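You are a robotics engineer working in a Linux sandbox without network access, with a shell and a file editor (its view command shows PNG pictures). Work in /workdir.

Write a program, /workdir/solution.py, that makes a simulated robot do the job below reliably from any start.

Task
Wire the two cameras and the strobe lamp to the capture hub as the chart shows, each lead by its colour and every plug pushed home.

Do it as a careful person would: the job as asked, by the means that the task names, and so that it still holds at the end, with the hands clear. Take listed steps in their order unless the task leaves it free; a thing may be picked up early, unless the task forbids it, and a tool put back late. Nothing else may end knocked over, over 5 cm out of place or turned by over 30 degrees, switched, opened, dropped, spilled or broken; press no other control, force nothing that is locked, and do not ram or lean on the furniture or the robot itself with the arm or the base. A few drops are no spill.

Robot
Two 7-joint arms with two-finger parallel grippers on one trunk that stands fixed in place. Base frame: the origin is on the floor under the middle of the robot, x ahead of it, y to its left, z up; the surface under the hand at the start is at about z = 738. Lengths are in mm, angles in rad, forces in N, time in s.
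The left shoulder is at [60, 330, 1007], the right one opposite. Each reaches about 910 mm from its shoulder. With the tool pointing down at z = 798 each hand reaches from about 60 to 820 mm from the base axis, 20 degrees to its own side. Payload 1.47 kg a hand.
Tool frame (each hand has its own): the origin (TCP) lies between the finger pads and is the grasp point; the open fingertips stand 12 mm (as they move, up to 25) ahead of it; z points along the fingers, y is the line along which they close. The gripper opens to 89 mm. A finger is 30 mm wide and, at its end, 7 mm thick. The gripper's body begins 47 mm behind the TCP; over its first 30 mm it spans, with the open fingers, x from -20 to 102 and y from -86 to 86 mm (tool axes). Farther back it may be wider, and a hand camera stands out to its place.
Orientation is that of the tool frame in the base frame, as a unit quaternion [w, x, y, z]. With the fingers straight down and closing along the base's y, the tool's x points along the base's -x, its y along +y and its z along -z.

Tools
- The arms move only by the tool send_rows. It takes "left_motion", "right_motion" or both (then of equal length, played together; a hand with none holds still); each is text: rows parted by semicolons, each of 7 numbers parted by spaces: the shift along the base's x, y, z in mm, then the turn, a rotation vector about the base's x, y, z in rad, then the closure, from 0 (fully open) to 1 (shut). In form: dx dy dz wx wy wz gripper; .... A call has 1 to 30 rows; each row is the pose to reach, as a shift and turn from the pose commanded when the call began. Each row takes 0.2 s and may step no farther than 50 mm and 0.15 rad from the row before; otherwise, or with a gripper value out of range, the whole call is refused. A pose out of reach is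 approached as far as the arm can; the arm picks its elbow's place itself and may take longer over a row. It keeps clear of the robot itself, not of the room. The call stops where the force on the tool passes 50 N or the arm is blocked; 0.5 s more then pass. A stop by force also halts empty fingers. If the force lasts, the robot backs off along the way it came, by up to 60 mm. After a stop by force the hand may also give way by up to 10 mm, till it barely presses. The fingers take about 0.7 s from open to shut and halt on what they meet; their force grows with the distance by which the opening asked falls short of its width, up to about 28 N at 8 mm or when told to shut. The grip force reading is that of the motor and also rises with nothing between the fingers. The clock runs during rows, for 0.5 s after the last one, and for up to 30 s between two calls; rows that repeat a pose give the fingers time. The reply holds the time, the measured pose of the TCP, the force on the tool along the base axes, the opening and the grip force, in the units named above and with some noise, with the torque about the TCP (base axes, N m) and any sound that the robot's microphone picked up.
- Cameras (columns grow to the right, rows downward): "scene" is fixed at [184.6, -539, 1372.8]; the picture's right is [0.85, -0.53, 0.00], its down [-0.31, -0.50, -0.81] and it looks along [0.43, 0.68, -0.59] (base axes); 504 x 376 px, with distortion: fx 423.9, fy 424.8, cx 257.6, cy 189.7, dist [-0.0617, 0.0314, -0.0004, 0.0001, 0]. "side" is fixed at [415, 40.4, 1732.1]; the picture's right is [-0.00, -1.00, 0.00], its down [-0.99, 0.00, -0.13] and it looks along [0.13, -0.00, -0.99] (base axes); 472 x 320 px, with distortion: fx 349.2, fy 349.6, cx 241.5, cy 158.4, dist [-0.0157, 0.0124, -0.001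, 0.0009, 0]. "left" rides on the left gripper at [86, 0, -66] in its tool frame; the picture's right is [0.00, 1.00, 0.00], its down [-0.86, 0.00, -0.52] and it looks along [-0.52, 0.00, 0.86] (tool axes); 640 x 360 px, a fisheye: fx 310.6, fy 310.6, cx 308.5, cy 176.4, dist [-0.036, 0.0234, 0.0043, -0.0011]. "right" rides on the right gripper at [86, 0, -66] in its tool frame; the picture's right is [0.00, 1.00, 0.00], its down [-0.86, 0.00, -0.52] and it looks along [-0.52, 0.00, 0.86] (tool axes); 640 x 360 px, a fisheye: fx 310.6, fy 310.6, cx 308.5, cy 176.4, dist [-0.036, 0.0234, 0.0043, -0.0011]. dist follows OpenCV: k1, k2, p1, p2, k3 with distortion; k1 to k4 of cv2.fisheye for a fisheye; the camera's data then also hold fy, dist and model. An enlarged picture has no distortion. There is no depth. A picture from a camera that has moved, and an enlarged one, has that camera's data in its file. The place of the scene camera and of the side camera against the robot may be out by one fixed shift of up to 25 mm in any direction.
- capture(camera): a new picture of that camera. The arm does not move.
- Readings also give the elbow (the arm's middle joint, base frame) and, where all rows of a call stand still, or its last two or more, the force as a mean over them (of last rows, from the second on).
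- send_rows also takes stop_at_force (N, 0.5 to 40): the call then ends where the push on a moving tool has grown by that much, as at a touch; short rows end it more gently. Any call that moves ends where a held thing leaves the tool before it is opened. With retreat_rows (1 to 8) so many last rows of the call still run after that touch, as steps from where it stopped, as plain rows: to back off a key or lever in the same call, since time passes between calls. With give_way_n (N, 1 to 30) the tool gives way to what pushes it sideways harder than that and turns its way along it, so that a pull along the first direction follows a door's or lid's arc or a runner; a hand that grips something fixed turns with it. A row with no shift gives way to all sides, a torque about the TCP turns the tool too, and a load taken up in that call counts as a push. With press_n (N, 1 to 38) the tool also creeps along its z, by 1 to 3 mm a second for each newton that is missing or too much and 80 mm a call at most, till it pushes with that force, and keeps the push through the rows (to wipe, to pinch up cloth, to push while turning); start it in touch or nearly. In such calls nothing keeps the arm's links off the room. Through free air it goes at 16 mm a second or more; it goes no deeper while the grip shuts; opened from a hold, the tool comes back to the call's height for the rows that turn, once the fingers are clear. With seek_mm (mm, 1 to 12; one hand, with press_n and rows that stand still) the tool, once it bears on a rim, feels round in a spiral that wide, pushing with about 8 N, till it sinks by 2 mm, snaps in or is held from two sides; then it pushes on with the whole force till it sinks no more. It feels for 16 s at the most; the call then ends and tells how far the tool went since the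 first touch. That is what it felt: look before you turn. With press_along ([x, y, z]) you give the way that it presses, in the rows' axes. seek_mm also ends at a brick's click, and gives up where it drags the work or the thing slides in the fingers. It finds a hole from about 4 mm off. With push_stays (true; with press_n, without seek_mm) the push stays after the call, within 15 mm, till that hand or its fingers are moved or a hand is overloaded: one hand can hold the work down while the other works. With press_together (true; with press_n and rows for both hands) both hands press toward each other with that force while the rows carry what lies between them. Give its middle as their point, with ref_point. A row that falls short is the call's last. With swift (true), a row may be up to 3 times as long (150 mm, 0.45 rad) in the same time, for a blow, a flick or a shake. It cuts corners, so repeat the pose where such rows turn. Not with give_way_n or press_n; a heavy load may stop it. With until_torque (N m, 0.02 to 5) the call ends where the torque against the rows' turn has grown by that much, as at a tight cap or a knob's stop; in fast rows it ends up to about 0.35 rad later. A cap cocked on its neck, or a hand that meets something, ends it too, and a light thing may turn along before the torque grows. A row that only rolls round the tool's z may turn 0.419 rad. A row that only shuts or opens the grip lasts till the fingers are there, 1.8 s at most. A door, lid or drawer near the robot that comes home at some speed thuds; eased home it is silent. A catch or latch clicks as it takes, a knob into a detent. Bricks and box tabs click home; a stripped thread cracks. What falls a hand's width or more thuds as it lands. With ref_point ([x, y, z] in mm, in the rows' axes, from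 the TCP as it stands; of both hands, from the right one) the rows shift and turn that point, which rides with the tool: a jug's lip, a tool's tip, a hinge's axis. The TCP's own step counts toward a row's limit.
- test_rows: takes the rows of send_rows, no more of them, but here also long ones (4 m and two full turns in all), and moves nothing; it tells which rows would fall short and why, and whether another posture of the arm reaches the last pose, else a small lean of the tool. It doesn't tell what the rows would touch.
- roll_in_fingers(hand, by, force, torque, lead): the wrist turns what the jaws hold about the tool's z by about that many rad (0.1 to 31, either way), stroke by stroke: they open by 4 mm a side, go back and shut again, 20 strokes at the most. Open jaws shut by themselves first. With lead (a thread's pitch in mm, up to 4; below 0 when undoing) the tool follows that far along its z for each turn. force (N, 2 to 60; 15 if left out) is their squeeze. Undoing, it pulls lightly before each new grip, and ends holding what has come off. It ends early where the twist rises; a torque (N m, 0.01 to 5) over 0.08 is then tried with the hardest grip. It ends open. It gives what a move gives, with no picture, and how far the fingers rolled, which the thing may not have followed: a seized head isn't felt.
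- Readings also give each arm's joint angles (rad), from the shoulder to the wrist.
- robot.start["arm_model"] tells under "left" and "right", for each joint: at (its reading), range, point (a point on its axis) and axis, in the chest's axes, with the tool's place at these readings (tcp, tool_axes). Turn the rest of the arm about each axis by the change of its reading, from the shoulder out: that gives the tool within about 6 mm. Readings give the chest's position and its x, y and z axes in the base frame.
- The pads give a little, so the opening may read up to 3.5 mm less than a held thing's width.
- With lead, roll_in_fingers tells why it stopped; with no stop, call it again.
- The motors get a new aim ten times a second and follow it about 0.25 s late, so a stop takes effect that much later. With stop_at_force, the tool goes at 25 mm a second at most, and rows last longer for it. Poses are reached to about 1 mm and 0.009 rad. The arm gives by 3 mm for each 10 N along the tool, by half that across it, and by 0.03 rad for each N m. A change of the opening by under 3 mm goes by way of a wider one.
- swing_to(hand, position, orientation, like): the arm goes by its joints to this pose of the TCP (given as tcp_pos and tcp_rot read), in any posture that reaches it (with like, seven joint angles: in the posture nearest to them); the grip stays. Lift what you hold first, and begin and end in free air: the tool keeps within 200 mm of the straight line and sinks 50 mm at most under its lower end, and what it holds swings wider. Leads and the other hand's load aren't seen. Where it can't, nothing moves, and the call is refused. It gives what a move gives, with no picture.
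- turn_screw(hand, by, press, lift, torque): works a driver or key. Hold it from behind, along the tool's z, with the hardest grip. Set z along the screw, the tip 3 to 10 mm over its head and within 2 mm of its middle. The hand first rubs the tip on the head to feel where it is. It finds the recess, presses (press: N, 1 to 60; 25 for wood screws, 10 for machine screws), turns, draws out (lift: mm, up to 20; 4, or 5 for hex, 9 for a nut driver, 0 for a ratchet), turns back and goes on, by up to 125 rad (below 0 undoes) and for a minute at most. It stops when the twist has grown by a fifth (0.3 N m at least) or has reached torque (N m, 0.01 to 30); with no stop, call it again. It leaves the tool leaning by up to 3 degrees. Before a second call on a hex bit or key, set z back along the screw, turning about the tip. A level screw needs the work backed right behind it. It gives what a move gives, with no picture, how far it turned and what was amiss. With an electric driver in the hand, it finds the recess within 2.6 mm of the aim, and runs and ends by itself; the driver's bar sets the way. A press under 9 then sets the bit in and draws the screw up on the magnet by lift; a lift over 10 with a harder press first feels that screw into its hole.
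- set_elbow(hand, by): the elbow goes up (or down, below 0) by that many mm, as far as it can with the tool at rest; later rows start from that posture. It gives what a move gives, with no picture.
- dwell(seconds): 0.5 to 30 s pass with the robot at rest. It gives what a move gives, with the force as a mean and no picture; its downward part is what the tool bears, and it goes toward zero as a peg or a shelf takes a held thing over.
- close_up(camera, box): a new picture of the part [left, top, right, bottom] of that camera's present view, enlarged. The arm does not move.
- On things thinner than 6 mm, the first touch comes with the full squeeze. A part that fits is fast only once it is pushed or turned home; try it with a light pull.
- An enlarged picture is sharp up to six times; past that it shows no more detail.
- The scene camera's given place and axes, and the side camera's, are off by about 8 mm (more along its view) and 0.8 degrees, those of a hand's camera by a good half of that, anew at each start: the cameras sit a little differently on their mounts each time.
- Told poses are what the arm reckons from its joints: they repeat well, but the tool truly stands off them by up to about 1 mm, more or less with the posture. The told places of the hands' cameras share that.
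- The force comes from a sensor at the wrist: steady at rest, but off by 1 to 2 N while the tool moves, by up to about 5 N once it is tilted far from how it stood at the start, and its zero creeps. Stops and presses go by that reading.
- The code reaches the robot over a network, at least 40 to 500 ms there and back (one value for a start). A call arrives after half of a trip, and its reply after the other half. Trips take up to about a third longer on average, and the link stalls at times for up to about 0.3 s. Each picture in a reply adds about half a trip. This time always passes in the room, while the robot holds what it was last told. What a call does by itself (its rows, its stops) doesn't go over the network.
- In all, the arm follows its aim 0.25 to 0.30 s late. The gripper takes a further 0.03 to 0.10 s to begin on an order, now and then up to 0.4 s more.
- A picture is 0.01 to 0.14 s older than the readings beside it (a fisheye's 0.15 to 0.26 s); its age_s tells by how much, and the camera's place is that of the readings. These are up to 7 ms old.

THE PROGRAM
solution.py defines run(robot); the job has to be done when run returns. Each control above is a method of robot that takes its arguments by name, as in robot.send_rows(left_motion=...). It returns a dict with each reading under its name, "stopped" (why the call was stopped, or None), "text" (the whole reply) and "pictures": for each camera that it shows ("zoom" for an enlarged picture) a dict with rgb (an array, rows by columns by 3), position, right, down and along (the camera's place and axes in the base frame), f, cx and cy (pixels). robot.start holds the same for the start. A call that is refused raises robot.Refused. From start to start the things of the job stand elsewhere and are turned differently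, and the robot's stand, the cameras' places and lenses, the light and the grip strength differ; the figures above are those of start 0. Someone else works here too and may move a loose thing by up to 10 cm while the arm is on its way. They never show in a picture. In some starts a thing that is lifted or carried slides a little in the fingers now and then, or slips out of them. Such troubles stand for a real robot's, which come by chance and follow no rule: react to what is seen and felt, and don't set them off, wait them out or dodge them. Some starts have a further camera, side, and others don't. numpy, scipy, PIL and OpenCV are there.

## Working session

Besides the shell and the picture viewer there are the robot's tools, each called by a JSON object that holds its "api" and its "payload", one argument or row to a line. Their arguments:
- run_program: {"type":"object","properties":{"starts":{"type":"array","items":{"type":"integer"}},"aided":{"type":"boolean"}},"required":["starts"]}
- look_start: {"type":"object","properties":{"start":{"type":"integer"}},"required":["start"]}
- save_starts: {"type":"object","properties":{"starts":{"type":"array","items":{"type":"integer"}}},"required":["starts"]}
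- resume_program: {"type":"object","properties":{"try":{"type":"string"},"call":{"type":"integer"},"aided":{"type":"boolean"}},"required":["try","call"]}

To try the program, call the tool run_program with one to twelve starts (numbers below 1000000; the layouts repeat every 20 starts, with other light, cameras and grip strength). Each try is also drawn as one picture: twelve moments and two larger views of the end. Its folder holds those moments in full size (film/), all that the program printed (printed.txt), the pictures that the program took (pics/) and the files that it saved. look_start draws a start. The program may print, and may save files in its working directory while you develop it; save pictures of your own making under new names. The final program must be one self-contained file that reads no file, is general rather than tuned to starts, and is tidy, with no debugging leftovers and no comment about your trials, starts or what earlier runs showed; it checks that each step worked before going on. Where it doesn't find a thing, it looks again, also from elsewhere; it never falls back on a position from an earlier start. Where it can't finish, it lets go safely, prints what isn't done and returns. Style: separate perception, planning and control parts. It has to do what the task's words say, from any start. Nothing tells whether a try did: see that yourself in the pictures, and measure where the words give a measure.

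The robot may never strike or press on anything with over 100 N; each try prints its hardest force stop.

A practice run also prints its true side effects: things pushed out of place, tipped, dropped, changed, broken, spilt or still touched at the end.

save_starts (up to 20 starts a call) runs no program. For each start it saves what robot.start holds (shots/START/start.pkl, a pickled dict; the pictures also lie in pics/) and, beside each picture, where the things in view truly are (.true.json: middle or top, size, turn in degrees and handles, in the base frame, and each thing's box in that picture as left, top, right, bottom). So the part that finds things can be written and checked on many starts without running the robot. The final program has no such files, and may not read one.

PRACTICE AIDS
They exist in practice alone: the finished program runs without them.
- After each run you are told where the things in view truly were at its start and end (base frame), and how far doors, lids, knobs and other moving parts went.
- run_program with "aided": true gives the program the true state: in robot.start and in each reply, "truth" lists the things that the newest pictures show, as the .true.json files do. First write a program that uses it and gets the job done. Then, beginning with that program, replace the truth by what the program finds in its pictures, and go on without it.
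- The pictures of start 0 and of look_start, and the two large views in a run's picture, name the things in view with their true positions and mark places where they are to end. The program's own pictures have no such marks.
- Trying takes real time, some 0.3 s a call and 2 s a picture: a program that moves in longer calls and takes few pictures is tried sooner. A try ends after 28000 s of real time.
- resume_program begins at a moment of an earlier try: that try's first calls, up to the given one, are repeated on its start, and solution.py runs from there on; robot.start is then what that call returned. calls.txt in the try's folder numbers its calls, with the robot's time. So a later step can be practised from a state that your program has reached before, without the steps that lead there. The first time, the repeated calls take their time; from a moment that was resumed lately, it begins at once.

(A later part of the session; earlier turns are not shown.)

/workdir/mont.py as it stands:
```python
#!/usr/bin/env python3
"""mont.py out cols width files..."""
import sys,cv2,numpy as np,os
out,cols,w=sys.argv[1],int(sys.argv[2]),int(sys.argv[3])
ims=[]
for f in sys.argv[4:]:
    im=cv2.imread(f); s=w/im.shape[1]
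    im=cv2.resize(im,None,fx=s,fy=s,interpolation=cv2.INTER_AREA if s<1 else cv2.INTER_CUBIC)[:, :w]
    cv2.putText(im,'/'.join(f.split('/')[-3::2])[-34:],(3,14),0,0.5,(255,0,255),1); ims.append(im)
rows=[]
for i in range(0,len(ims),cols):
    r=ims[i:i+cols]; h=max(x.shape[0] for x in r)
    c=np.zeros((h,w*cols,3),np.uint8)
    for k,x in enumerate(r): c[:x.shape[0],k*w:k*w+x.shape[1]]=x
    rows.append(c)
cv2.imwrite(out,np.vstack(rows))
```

View /workdir/tmp/m.png

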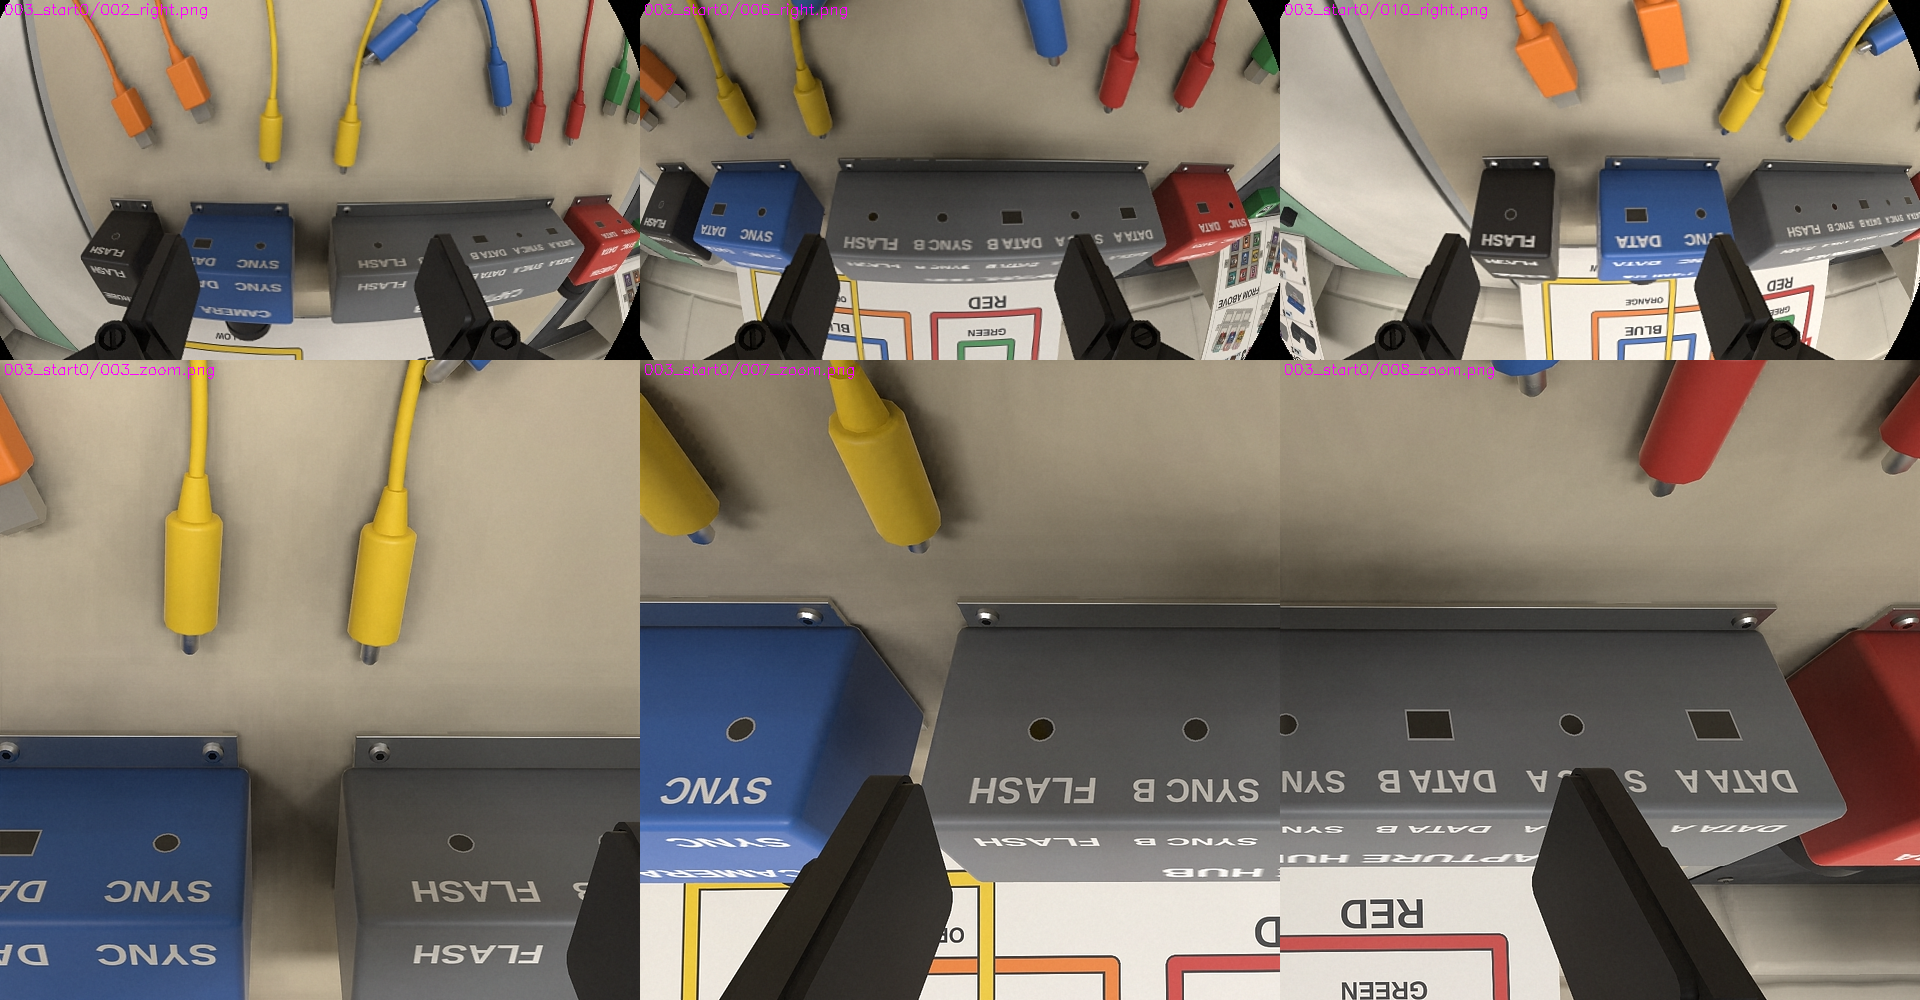

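View /workdir/tmp/m2.png

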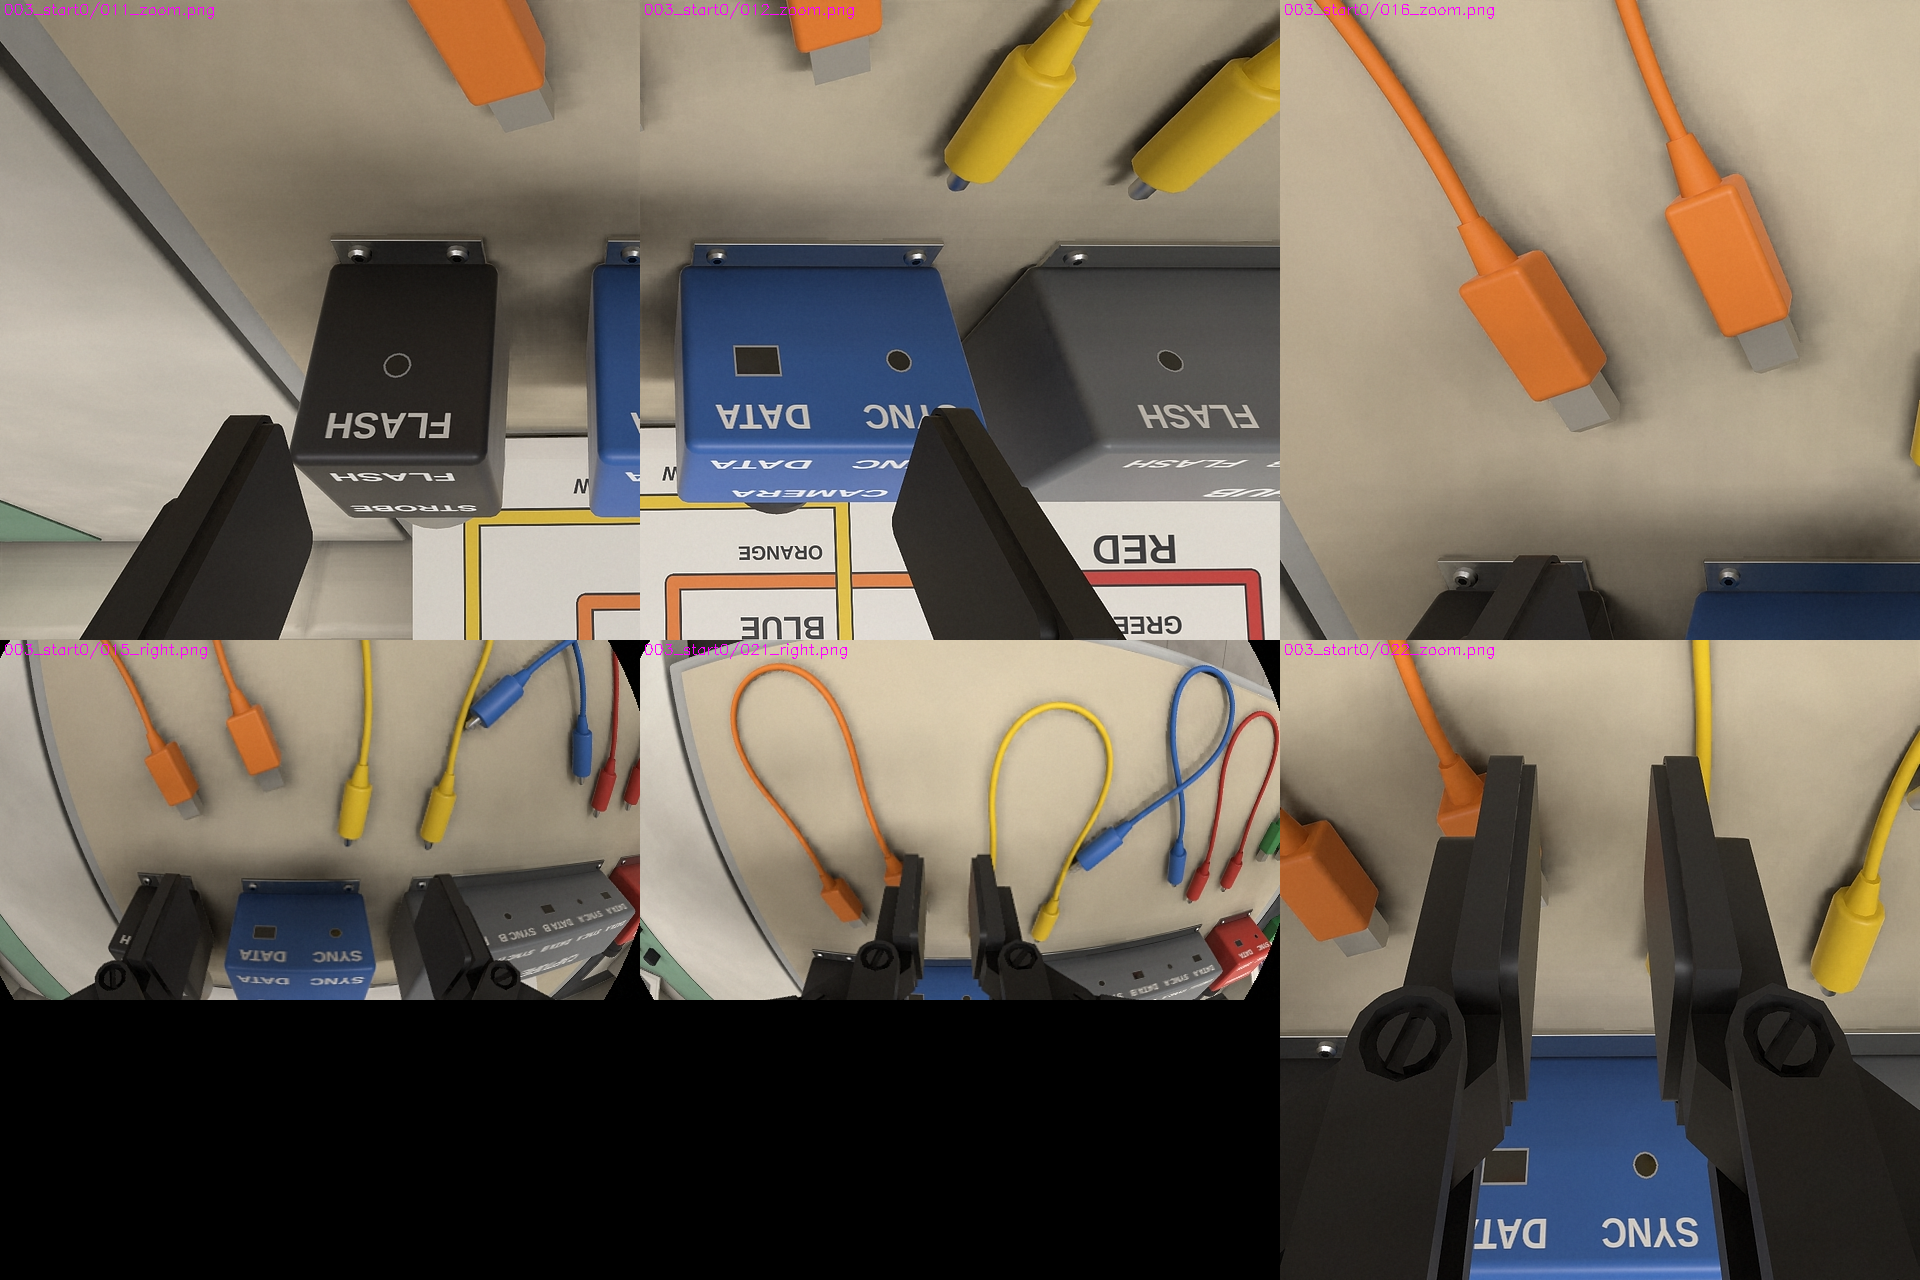

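```bash
cd /workdir; mkdir -p dev; cat > dev/explib.py <<'EOF'
import numpy as np, time, pickle, os
from scipy.spatial.transform import Rotation as Rot
DOWN = np.diag([-1.,1,-1])
def tool(yaw=0,pitch=0,roll=0):
    return Rot.from_euler('z',yaw).as_matrix()@Rot.from_euler('y',-pitch).as_matrix()@Rot.from_euler('x',roll).as_matrix()@DOWN
class Arm:
    def __init__(s,robot,hand):
        s.r=robot; s.h=hand; s.last=robot.start; s.g=0
    def pose(s):
        q=s.last[s.h+'_tcp_rot']
        return np.array(s.last[s.h+'_tcp_pos']),Rot.from_quat([*q[1:],q[0]]).as_matrix()
    def rows(s,p,R,step=40,hold=0):
        p0,R0=s.pose(); d=np.array(p)-p0; w=Rot.from_matrix(R@R0.T).as_rotvec()
        n=int(max(np.linalg.norm(d)/step,np.linalg.norm(w)/0.13))+1
        return ';'.join(' '.join('%.4f'%v for v in [*(d*min(k,n)/n),*(w*min(k,n)/n),s.g]) for k in range(1,n+1+hold))
    def send(s,rows,**kw):
        s.last=r=s.r.send_rows(**{s.h+'_motion':rows},**kw); h=s.h
        extra=[l for l in r['text'].split('\n') if not l.startswith(('left','right','chest','time'))]
        print('  ->',r[h+'_tcp_pos'],r[h+'_tcp_rot'],'F',r[h+'_ft_force'],'T',r[h+'_torque'],'w',r[h+'_gripper_width'],r[h+'_grip_force'],'stop',r['stopped'],'t',r['time'],extra)
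        return r
    def move(s,p,R,g=None,step=40,hold=0,**kw):
        if g is not None: s.g=g
        print('move',np.round(p,1),kw,end='')
        return s.send(s.rows(p,R,step,hold),**kw)
    def shift(s,d,n=1,hold=0,g=None,**kw):
        if g is not None: s.g=g
        print('shift',d,kw,end='')
        return s.send(';'.join(' '.join('%.4f'%v for v in [*(np.array(d)*min(k,n)/n),0,0,0,s.g]) for k in range(1,n+1+hold)),**kw)
    def cu(s,box): return s.r.close_up(camera=s.h,box=box)['pictures']['zoom']
    def cap(s): return s.r.capture(camera=s.h)['pictures'][s.h]
EOF
cat > dev/e2.py <<'EOF'
def run(robot):
    L=Arm(robot,'left'); R=Arm(robot,'right')
    for a,ys in ((R,[50,-100,-300]),(L,[280,120,-30])):
        if a is L: R.move([350,-350,1000],tool())
        else: L.move([350,400,1000],tool(0.3))
        for y in ys:
            a.move([560,y,850],tool())
            print(a.last[a.h+'_joint angles'],a.last[a.h+'_elbow'],[l for l in a.last['text'].split('\n') if 'allow' in l])
            for sg in (1,-1):
                rows=';'.join('0 0 0 0 0 %.3f 0'%(sg*0.12*k) for k in range(1,26))
                r=robot.test_rows(**{a.h+'_motion':rows}); print(sg,r['text'][:700],r.keys())
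        yc=-90 if a is R else 210
        for (x,y,z,yaw,pit) in [(620,yc,830,0,0),(620,yc+50,830,0,0),(620,yc-50,830,0,0),(580,yc,830,0,0),(620,yc,870,0,0),(620,yc,830,0,0.45),(620,yc,830,0.5,0.1),(620,yc,830,-0.5,0.1),(630,yc,830,0,-0.25)]:
            a.move([x,y,z],tool(yaw,pit),hold=1)
            print(a.last[a.h+'_joint angles'],a.last[a.h+'_elbow'])
            a.cap(); a.cu([190,110,430,350])
EOF
cat dev/explib.py dev/e2.py > solution.py
```

```text
(no output)
```

{"api": "run_program", "payload": {
  "starts": [0]
}}

```text
start 0: the program ran to its end; ended at 73 s after 74 calls; force stops 0; side effects: none; picture: runs/004_start0/film.png
truly, at the start (base frame, mm): red lead middle [475.0, 135.0, 743.0]; red plug middle [568.0, 175.0, 747.0], turned -82.0 degrees; red plug middle [576.0, 124.0, 747.0], turned -82.0 degrees; green lead middle [432.0, 259.0, 743.0]; green plug middle [534.0, 279.0, 747.0], turned -94.0 degrees; green plug middle [530.0, 227.0, 747.0], turned -94.0 degrees; blue lead middle [457.0, 49.0, 747.0]; blue plug middle [549.0, 77.0, 748.0], turned 113.0 degrees; blue plug middle [528.0, -8.0, 747.0], turned 47.0 degrees; orange lead middle [474.0, -195.0, 743.0]; orange plug middle [559.0, -137.0, 747.0], turned -70.0 degrees; orange plug middle [576.0, -186.0, 747.0], turned -70.0 degrees; yellow lead middle [501.0, -51.0, 743.0]; yellow plug middle [600.0, -32.0, 747.0], turned -94.0 degrees; yellow plug middle [597.0, -84.0, 747.0], turned -95.0 degrees; marker block middle [564.0, 455.0, 752.0], turned -96.0 degrees
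truly, at the end (base frame, mm): red lead middle [475.0, 135.0, 743.0]; red plug middle [568.0, 175.0, 747.0], turned -82.0 degrees; red plug middle [576.0, 124.0, 747.0], turned -82.0 degrees; green lead middle [432.0, 259.0, 743.0]; green plug middle [534.0, 279.0, 747.0], turned -94.0 degrees; green plug middle [530.0, 227.0, 747.0], turned -94.0 degrees; blue lead middle [457.0, 49.0, 747.0]; blue plug middle [549.0, 77.0, 748.0], turned 113.0 degrees; blue plug middle [528.0, -8.0, 747.0], turned 47.0 degrees; orange lead middle [474.0, -195.0, 743.0]; orange plug middle [559.0, -137.0, 747.0], turned -70.0 degrees; orange plug middle [576.0, -186.0, 747.0], turned -70.0 degrees; yellow lead middle [501.0, -51.0, 743.0]; yellow plug middle [600.0, -32.0, 747.0], turned -94.0 degrees; yellow plug middle [597.0, -84.0, 747.0], turned -95.0 degrees; marker block middle [644.0, 455.0, 752.0], turned -100.0 degrees
, 1.0, -2.487] [236.0, 214.2, 1217.8] ["left joints allow a turn about the tool's z of: [0.873, -6.109]"]
1 every row is in reach dict_keys(['stopped', 'text', 'every row is in reach', 'pictures'])
-1 left hand would fall short: row 11, 12, 13, 14, 15, 16, 17, 18, 19, 20, 21, 22, 23, 24, 25 (row 11: joint 7 at its end (1 is at the shoulder); short by 0.0 mm and 0.157 rad; another posture of the arm reaches the last pose) dict_keys(['stopped', 'text', 'left hand would fall short', 'pictures'])
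move [620 210 830] {}  -> [618.9, 208.8, 829.6] [-0.001, 0.003, 1.0, -0.003] F [0.1, -0.3, -0.2] T [0.05, 0.02, 0.0] w 88.8 0.1 stop None t 51.3 []
[0.202, 0.496, 0.01, 1.784, 0.002, 0.864, -2.937] [241.0, 292.1, 1240.1]
move [620 260 830] {}  -> [619.8, 259.8, 829.9] [0.002, 0.0, 1.0, 0.001] F [-0.1, -0.1, -0.4] T [0.01, -0.01, -0.01] w 88.8 0.0 stop None t 53.6 []
[0.129, 0.469, -0.003, 1.824, 0.0, 0.846, -3.016] [238.0, 307.1, 1244.9]
move [620 160 830] {}  -> [619.9, 158.9, 829.7] [-0.003, -0.001, 1.0, -0.001] F [-0.1, -0.2, -0.3] T [0.03, -0.02, 0.0] w 88.8 0.1 stop None t 55.9 []
[0.283, 0.539, 0.014, 1.71, -0.003, 0.897, -2.843] [247.0, 274.9, 1232.0]
move [580 210 830] {}  -> [580.5, 211.3, 830.5] [0.003, -0.001, 1.0, 0.0] F [0.4, -0.3, -0.2] T [0.04, 0.05, 0.0] w 88.8 0.0 stop None t 58.4 []
[0.218, 0.379, 0.007, 1.963, -0.005, 0.796, -2.911] [213.1, 296.0, 1260.0]
move [620 210 870] {}  -> [619.9, 210.0, 870.0] [-0.002, 0.0, 1.0, -0.001] F [0.1, -0.2, -0.3] T [0.02, 0.01, 0.0] w 88.8 0.1 stop None t 60.6 []
[0.201, 0.44, 0.012, 1.742, -0.002, 0.963, -2.929] [229.0, 294.8, 1249.9]
move [620 210 830] {}  -> [620.3, 210.0, 830.1] [0.223, -0.001, 0.975, 0.002] F [0.4, -0.6, -0.9] T [0.08, 0.0, 0.04] w 88.8 0.1 stop None t 63.2 []
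[0.356, 0.346, -0.157, 2.211, -0.295, 0.159, -2.637] [202.1, 286.2, 1265.0]
move [620 210 830] {}  -> [619.6, 209.6, 829.9] [0.049, -0.246, 0.968, 0.011] F [0.3, -0.3, -0.5] T [0.05, 0.04, 0.0] w 88.8 0.0 stop None t 66.0 []
[0.36, 0.454, -0.143, 1.874, -0.003, 0.738, -2.409] [227.1, 275.0, 1247.3]
move [620 210 830] {}  -> [621.0, 211.1, 829.5] [0.05, 0.248, 0.967, -0.01] F [0.2, -0.3, -0.2] T [0.04, 0.02, 0.0] w 88.8 0.0 stop None t 69.3 []
[-0.527, 0.618, 0.827, 1.864, -0.586, 0.813, -3.06] [250.9, 397.1, 1225.2]
move [630 210 830] {}  -> [629.4, 209.0, 829.9] [-0.126, -0.001, 0.992, -0.002] F [0.1, 0.3, -0.1] T [-0.04, 0.0, 0.0] w 88.8 0.0 stop None t 72.1 []
[-0.262, 0.841, 0.674, 1.354, -0.419, 1.358, -2.7] [306.1, 361.9, 1172.1]
```

```bash
cd /workdir; cut -c1-330 runs/004_start0/printed.txt | head -60; P=runs/004_start0/pics; ./mont.py tmp/m.png 6 330 $P/*_zoom.png; ./mont.py tmp/m2.png 3 640 $(ls $P/*_left.png | tail -9)
```

```text
move [ 350  400 1000] {}  -> [350.1, 399.7, 999.9] [0.0, -0.147, 0.989, 0.001] F [-0.1, -0.5, -0.5] T [0.08, -0.01, -0.01] w 88.8 0.1 stop None t 1.7 []
move [560  50 850] {}  -> [559.8, 49.8, 850.8] [0.0, -0.001, 1.0, 0.0] F [0.1, 0.2, -0.1] T [-0.03, 0.02, 0.01] w 88.8 0.0 stop None t 5.3 []
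[0.895, 0.674, -0.328, 1.464, 0.236, 1.042, -2.628] [212.0, -168.1, 1204.9] ["right joints allow a turn about the tool's z of: [6.109, -0.524]"]
1 right hand would fall short: row 11, 12, 13, 14, 15, 16, 17, 18, 19, 20, 21, 22, 23, 24, 25 (row 11: joint 7 at its end (1 is at the shoulder); short by 0.0 mm and 0.157 rad; another posture of the arm reaches the last pose) dict_keys(['stopped', 'text', 'right hand would fall short', 'pictures'])
-1 every row is in reach dict_keys(['stopped', 'text', 'every row is in reach', 'pictures'])
move [ 560 -100  850] {}  -> [560.0, -98.5, 849.3] [0.0, -0.001, 1.0, 0.0] F [0.0, 0.2, -0.1] T [-0.04, -0.01, 0.0] w 88.8 0.0 stop None t 8.3 []
[0.805, 0.433, -0.414, 1.864, 0.218, 0.888, -2.857] [190.9, -225.0, 1253.0] ["right joints allow a turn about the tool's z of: [6.283, -0.349]"]
1 right hand would fall short: row 10, 11, 12, 13, 14, 15, 16, 17, 18, 19, 20, 21, 22, 23, 24, 25 (row 10: joint 7 at its end (1 is at the shoulder); short by 0.0 mm and 0.105 rad; another posture of the arm reaches the last pose) dict_keys(['stopped', 'text', 'right hand would fall short', 'pictures'])
-1 every row is in reach dict_keys(['stopped', 'text', 'every row is in reach', 'pictures'])
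move [ 560 -300  850] {}  -> [559.9, -300.9, 849.8] [0.001, 0.0, 1.0, -0.001] F [0.3, -0.3, 0.2] T [0.01, 0.05, 0.0] w 88.8 0.0 stop None t 11.0 []
[-0.012, 0.251, 0.075, 2.084, -0.028, 0.805, -3.063] [184.1, -328.0, 1278.0] ["right joints allow a turn about the tool's z of: [6.283, 0.0]"]
1 right hand would fall short: row 8, 9, 10, 11, 12, 13, 14, 15, 16, 17, 18, 19, 20, 21, 22, 23, 24, 25 (row 8: joint 7 at its end (1 is at the shoulder); short by 0.0 mm and 0.157 rad; another posture of the arm reaches the last pose) dict_keys(['stopped', 'text', 'right hand would fall short', 'pictures'])
-1 every row is in reach dict_keys(['stopped', 'text', 'every row is in reach', 'pictures'])
move [620 -90 830] {}  -> [619.7, -89.6, 830.0] [0.001, 0.002, 1.0, 0.0] F [0.2, 0.0, -0.3] T [0.0, 0.03, 0.0] w 88.8 0.0 stop None t 14.0 []
[0.269, 0.618, 0.169, 1.592, -0.122, 0.941, -2.658] [261.9, -265.0, 1215.9]
move [620 -40 830] {}  -> [620.5, -40.2, 830.4] [0.0, 0.001, 1.0, 0.001] F [0.2, 0.1, -0.1] T [-0.01, 0.03, -0.01] w 88.8 0.0 stop None t 17.1 []
[0.339, 0.695, 0.183, 1.466, -0.138, 0.993, -2.585] [270.9, -245.9, 1199.2]
move [ 620 -140  830] {}  -> [619.7, -140.5, 829.8] [-0.002, -0.001, 1.0, -0.001] F [0.1, 0.1, 0.0] T [-0.03, 0.02, 0.0] w 88.8 0.1 stop None t 19.7 []
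[0.202, 0.56, 0.148, 1.682, -0.099, 0.909, -2.754] [254.0, -282.1, 1228.1]
move [580 -90 830] {}  -> [579.9, -89.9, 829.7] [0.0, 0.0, 1.0, 0.003] F [0.0, 0.4, 0.0] T [-0.06, 0.0, -0.01] w 88.8 0.0 stop None t 21.9 []
[0.274, 0.503, 0.18, 1.782, -0.106, 0.864, -2.642] [236.9, -271.0, 1238.9]
move [620 -90 870] {}  -> [621.2, -90.6, 870.3] [0.001, -0.001, 1.0, -0.003] F [0.2, 0.2, -0.1] T [-0.04, 0.02, 0.0] w 88.8 0.0 stop None t 24.1 []
[0.267, 0.569, 0.175, 1.55, -0.117, 1.035, -2.667] [252.1, -267.8, 1225.9]
move [620 -90 830] {}  -> [619.4, -89.6, 829.9] [0.223, 0.0, 0.975, 0.002] F [-0.1, 0.2, -0.2] T [-0.02, -0.01, -0.02] w 88.8 0.0 stop None t 26.7 []
[0.468, 0.442, -0.059, 2.025, -0.529, 0.3, -2.244] [215.0, -254.9, 1249.9]
move [620 -90 830] {}  -> [619.9, -90.1, 830.3] [0.048, -0.246, 0.968, 0.011] F [0.0, 0.0, -0.2] T [-0.01, 0.01, 0.0] w 88.8 0.0 stop None t 29.5 []
[0.077, 0.583, 0.382, 1.717, -0.281, 0.794, -3.06] [259.9, -294.9, 1224.9]
move [620 -90 830] {}  -> [620.5, -89.7, 830.0] [0.048, 0.247, 0.968, -0.01] F [-0.1, 0.2, -0.1] T [-0.04, -0.01, -0.01] w 88.8 0.2 stop None t 33.0 []
[0.286, 0.579, 0.168, 1.669, -0.223, 0.85, -2.073] [252.8, -264.0, 1223.9]
move [630 -90 830] {}  -> [629.6, -90.2, 830.3] [-0.123, -0.002, 0.992, -0.002] F [0.4, 0.2, -0.1] T [-0.04, 0.06, 0.01] w 88.8 0.1 stop None t 35.9 []
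[0.178, 0.883, 0.319, 1.136, -0.154, 1.382, -2.686] [311.0, -267.9, 1153.9]
move [ 350 -350 1000] {}  -> [349.3, -350.0, 999.3] [0.002, 0.001, 1.0, 0.004] F [0.1, 0.4, -0.1] T [-0.06, 0.02, 0.0] w 88.8 0.1 stop None t 39.8 []
move [560 280 850] {}  -> [559.9, 280.8, 850.6] [0.001, -0.002, 1.0, 0.001] F [0.0, -0.3, -0.2] T [0.04, -0.01, 0.0] w 88.8 0.3 stop None t 43.0 []
[0.173, 0.255, -0.077, 2.077, 0.023, 0.81, -3.056] [183.0, 313.0, 1277.1] ["left joints allow a turn about the tool's z of: [0.0, -6.283]"]
1 every row is in reach dict_keys(['stopped', 'text', 'every row is in reach', 'pictures'])
-1 left hand would fall short: row 8, 9, 10, 11, 12, 13, 14, 15, 16, 17, 18, 19, 20, 21, 22, 23, 24, 25 (row 8: joint 7 at its end (1 is at the shoulder); short by 1.0 mm and 0.122 rad; another posture of the arm reaches the last pose) dict_keys(['stopped', 'text', 'left hand would fall short', 'pictures'])
move [560 120 850] {}  -> [560.3, 120.0, 849.6] [0.0, -0.002, 1.0, 0.001] F [0.2, 0.3, -0.2] T [-0.03, 0.04, 0.0] w 88.8 0.0 stop None t 45.4 []
[0.361, 0.375, 0.042, 1.904, -0.023, 0.862, -2.724] [205.0, 273.2, 1260.0] ["left joints allow a turn about the tool's z of: [0.349, -6.283]"]
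1 every row is in reach dict_keys(['stopped', 'text', 'every row is in reach', 'pictures'])
-1 left hand would fall short: row 10, 11, 12, 13, 14, 15, 16, 17, 18, 19, 20, 21, 22, 23, 24, 25 (row 10: joint 7 at its end (1 is at the shoulder); short by 1.0 mm and 0.122 rad; another posture of the arm reaches the last pose) dict_keys(['stopped', 'text', 'left hand would fall short', 'pictures'])
move [560 -30 850] {}  -> [560.3, -29.6, 850.4] [0.0, 0.0, 1.0, 0.0] F [0.4, 0.2, 0.0] T [-0.02, 0.04, -0.01] w 88.8 0.1 stop None t 47.5 []
[0.564, 0.609, 0.077, 1.536, -0.052, 1.0, -2.487] [236.0, 214.2, 1217.8] ["left joints allow a turn about the tool's z of: [0.873, -6.109]"]
1 every row is in reach dict_keys(['stopped', 'text', 'every row is in reach', 'pictures'])
-1 left hand would fall short: row 11, 12, 13, 14, 15, 16, 17, 18, 19, 20, 21, 22, 23, 24, 25 (row 11: joint 7 at its end (1 is at the shoulder); short by 0.0 mm and 0.157 rad; another posture of the arm reaches the last pose) dict_keys(['stopped', 'text', 'left hand would fall short', 'pictures'])
move [620 210 830] {}  -> [618.9, 208.8, 829.6] [-0.001, 0.003, 1.0, -0.003] F [0.1, -0.3, -0.2] T [0.05, 0.02, 0.0] w 88.8 0.1 stop None t 51.3 []
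[0.202, 0.496, 0.01, 1.784, 0.002, 0.864, -2.937] [241.0, 292.1, 1240.1]
move [620 260 830] {}  -> [619.8, 259.8, 829.9] [0.002, 0.0, 1.0, 0.001] F [-0.1, -0.1, -0.4] T [0.01, -0.01, -0.01] w 88.8 0.0 stop None t 53.6 []
[0.129, 0.469, -0.003, 1.824, 0.0, 0.846, -3.016] [238.0, 307.1, 1244.9]
move [620 160 830] {}  -> [619.9, 158.9, 829.7] [-0.003, -0.001, 1.0, -0.001] F [-0.1, -0.2, -0.3] T [0.03, -0.02, 0.0] w 88.8 0.1 stop None t 55.9 []
[0.283, 0.539, 0.014, 1.71, -0.003, 0.897, -2.843] [247.0, 274.9, 1232.0]
move [580 210 830] {}  -> [580.5, 211.3, 830.5] [0.003, -0.001, 1.0, 0.0] F [0.4, -0.3, -0.2] T [0.04, 0.05, 0.0] w 88.8 0.0 stop None t 58.4 []
[0.218, 0.379, 0.007, 1.963, -0.005, 0.796, -2.911] [213.1, 296.0, 1260.0]
move [620 210 870] {}  -> [619.9, 210.0, 870.0] [-0.002, 0.0, 1.0, -0.001] F [0.1, -0.2, -0.3] T [0.02, 0.01, 0.0] w 88.8 0.1 stop None t 60.6 []
[0.201, 0.44, 0.012, 1.742, -0.002, 0.963, -2.929] [229.0, 294.8, 1249.9]
move [620 210 830] {}  -> [620.3, 210.0, 830.1] [0.223, -0.001, 0.975, 0.002] F [0.4, -0.6, -0.9] T [0.08, 0.0, 0.04] w 88.8 0.1 stop None t 63.2 []
[0.356, 0.346, -0.157, 2.211, -0.295, 0.159, -2.637] [202.1, 286.2, 1265.0]
move [620 210 830] {}  -> [619.6, 209.6, 829.9] [0.049, -0.246, 0.968, 0.011] F [0.3, -0.3, -0.5] T [0.05, 0.04, 0.0] w 88.8 0.0 stop None t 66.0 []
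[0.36, 0.454, -0.143, 1.874, -0.003, 0.738, -2.409] [227.1, 275.0, 1247.3]
move [620 210 830] {}  -> [621.0, 211.1, 829.5] [0.05, 0.248, 0.967, -0.01] F [0.2, -0.3, -0.2] T [0.04, 0.02, 0.0] w 88.8 0.0 stop None t 69.3 []
[-0.527, 0.618, 0.827, 1.864, -0.586, 0.813, -3.06] [250.9, 397.1, 1225.2]
```

View /workdir/tmp/m.png

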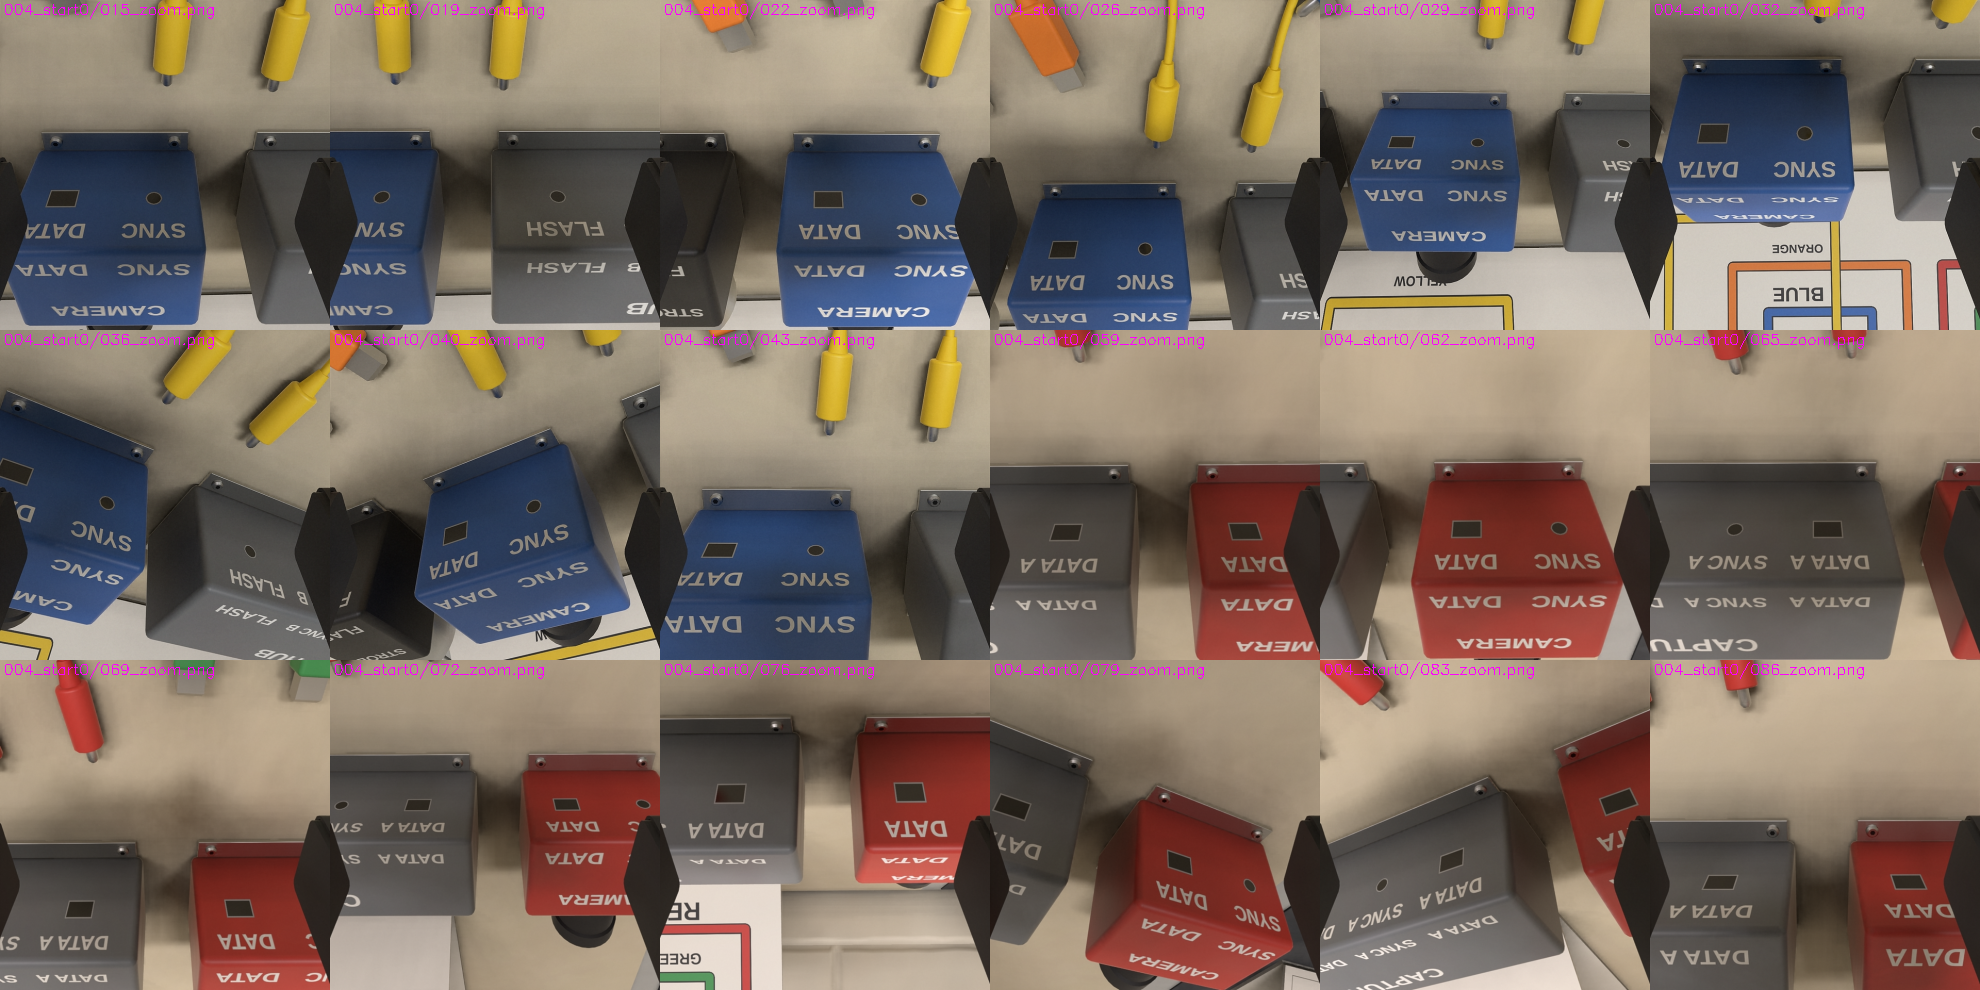

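View /workdir/tmp/m2.png

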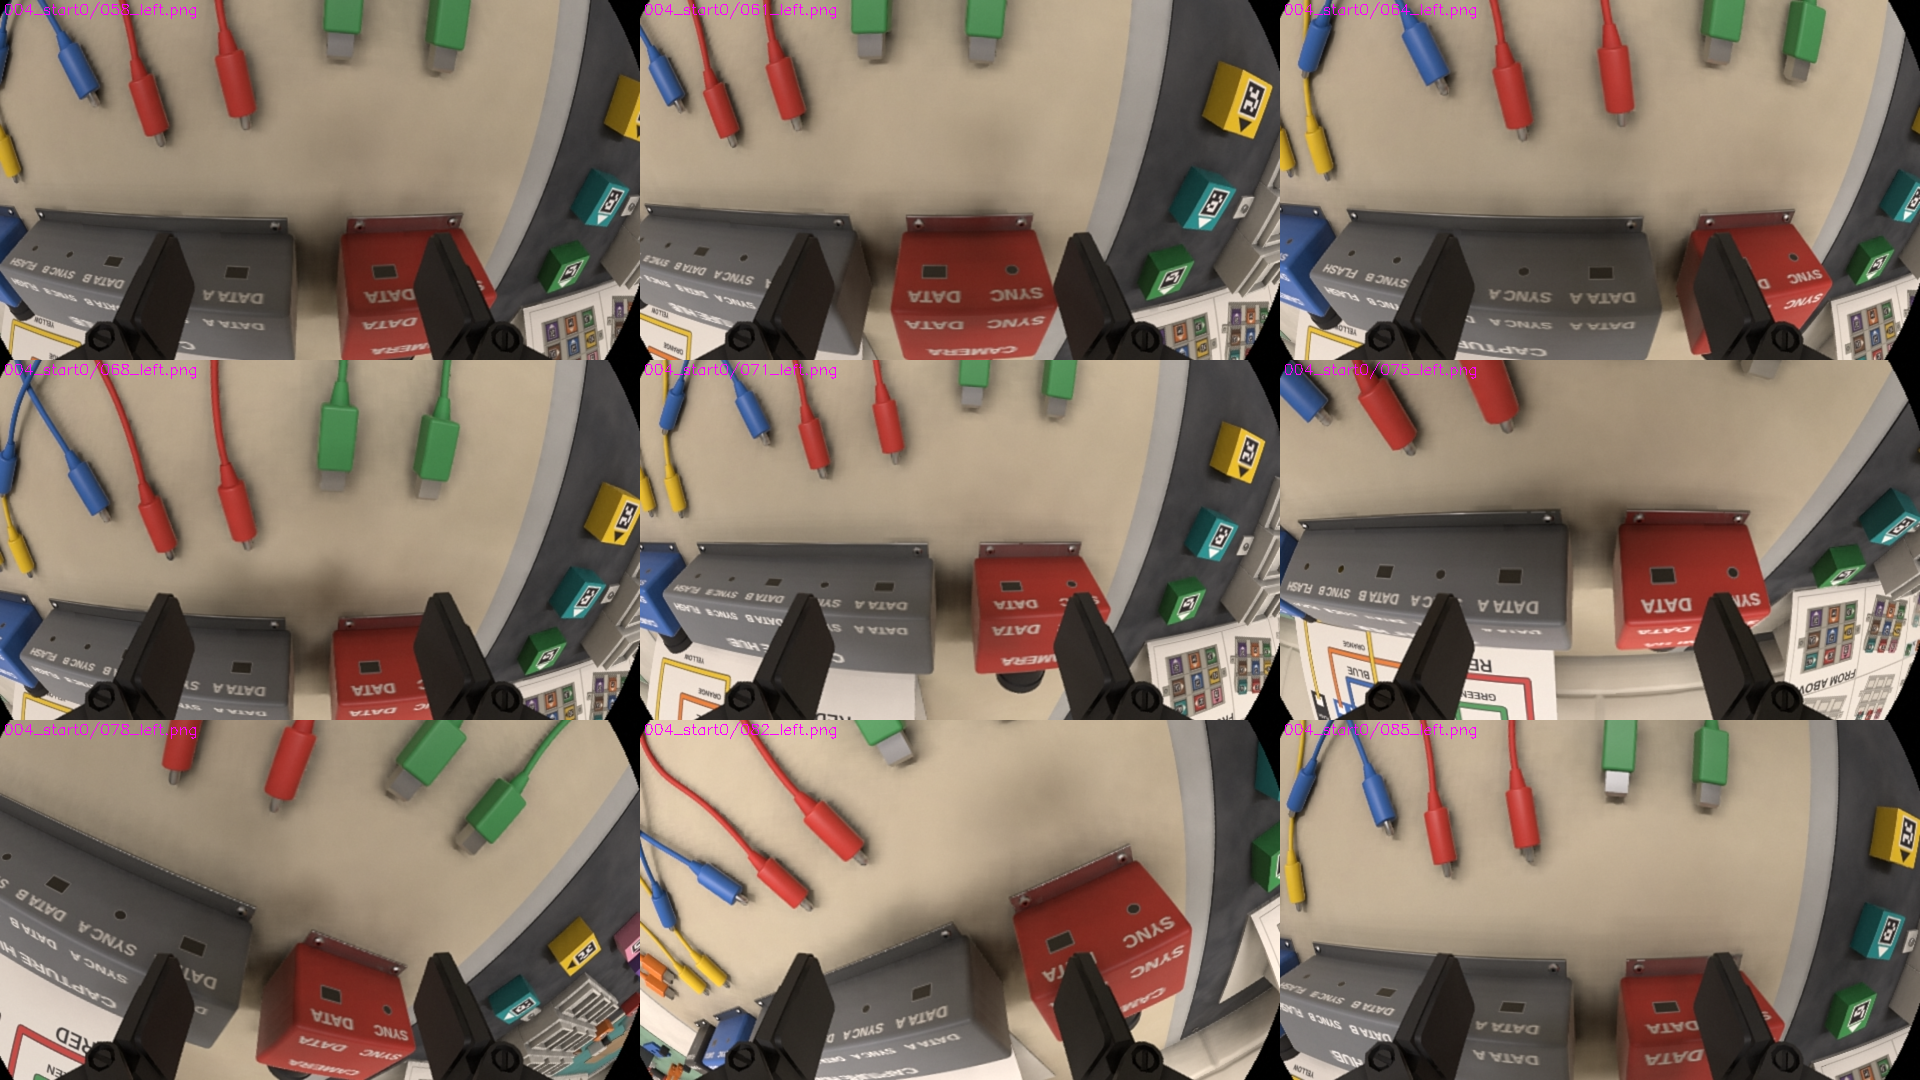

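```bash
cd /workdir; cat > dev/vis0.py <<'EOF'
import numpy as np, cv2, json, glob
from scipy.spatial.transform import Rotation as Rot
from scipy.optimize import least_squares
from scipy import ndimage as ndi
def load(f):
    d=json.load(open(f[:-4]+'.json')); d['rgb']=cv2.imread(f)[:,:,::-1].copy(); d['file']=f
    return d
class View:
    def __init__(s,d,m=None):
        s.d=d; s.rgb=d['rgb']; s.p0=np.array(d['position'],float)
        s.R0=Rot.from_matrix(np.array([d['right'],d['down'],d['along']],float).T).as_matrix()
        s.f=np.array([d['f'],d.get('fy',d['f'])]); s.c=np.array([d['cx'],d['cy']])
        s.k=np.array(d['dist']) if d.get('model')=='fisheye' else None
        s.set(np.zeros(6) if m is None else m)
    def set(s,m):
        s.p=s.p0+s.R0@m[:3]; s.R=s.R0@Rot.from_rotvec(m[3:]).as_matrix(); return s
    def proj(s,P):
        q=(np.asarray(P,float)-s.p)@s.R
        if s.k is None: return q[...,:2]/q[...,2:]*s.f+s.c
        r=np.hypot(q[...,0],q[...,1]); t=np.arctan2(r,q[...,2]); k=s.k
        td=t*(1+t**2*(k[0]+t**2*(k[1]+t**2*(k[2]+t**2*k[3]))))
        return q[...,:2]*(td/np.maximum(r,1e-9))[...,None]*s.f+s.c
    def ray(s,uv):
        x=(np.asarray(uv,float)-s.c)/s.f
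        if s.k is None: q=np.concatenate([x,np.ones_like(x[...,:1])],-1)
        else:
            td=np.linalg.norm(x,axis=-1); t=td.copy(); k=s.k
            for _ in range(10): t=td/(1+t**2*(k[0]+t**2*(k[1]+t**2*(k[2]+t**2*k[3]))))
            q=np.concatenate([x*(np.sin(t)/np.maximum(td,1e-9))[...,None],np.cos(t)[...,None]],-1)
        q=q@s.R.T; return q/np.linalg.norm(q,axis=-1,keepdims=True)
    def warp(s,P,img=None):
        uv=s.proj(P).astype(np.float32); return cv2.remap(s.rgb if img is None else img,uv[...,0],uv[...,1],cv2.INTER_CUBIC)
def tri(views,uvs):
    A=np.zeros((3,3));b=np.zeros(3)
    for v,u in zip(views,uvs):
        d=v.ray(u); M=np.eye(3)-np.outer(d,d); A+=M;b+=M@v.p
    return np.linalg.solve(A,b)
EOF
cat > dev/g1.py <<'EOF'
from vis0 import *
P='/workdir/runs/004_start0/pics/'
k=640/330
a,b=View(load(P+'015_zoom.png')),View(load(P+'022_zoom.png'))
print(tri([a,b],[np.array([153,198])*k,np.array([918-660,199])*k]),tri([a,b],[np.array([63,198])*k,np.array([828-660,199])*k]))
a,b=View(load(P+'059_zoom.png')),View(load(P+'062_zoom.png'))
print(tri([a,b],[np.array([1244-990,531-330])*k,np.array([1466-1320,529-330])*k]))
EOF
cd dev; python3 g1.py
```

```text
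[668.46046593 -95.04006568 776.68724397] [ 668.1374161  -138.70738916  776.94557869]
[666.92316701 251.64839363 779.80307038]
```

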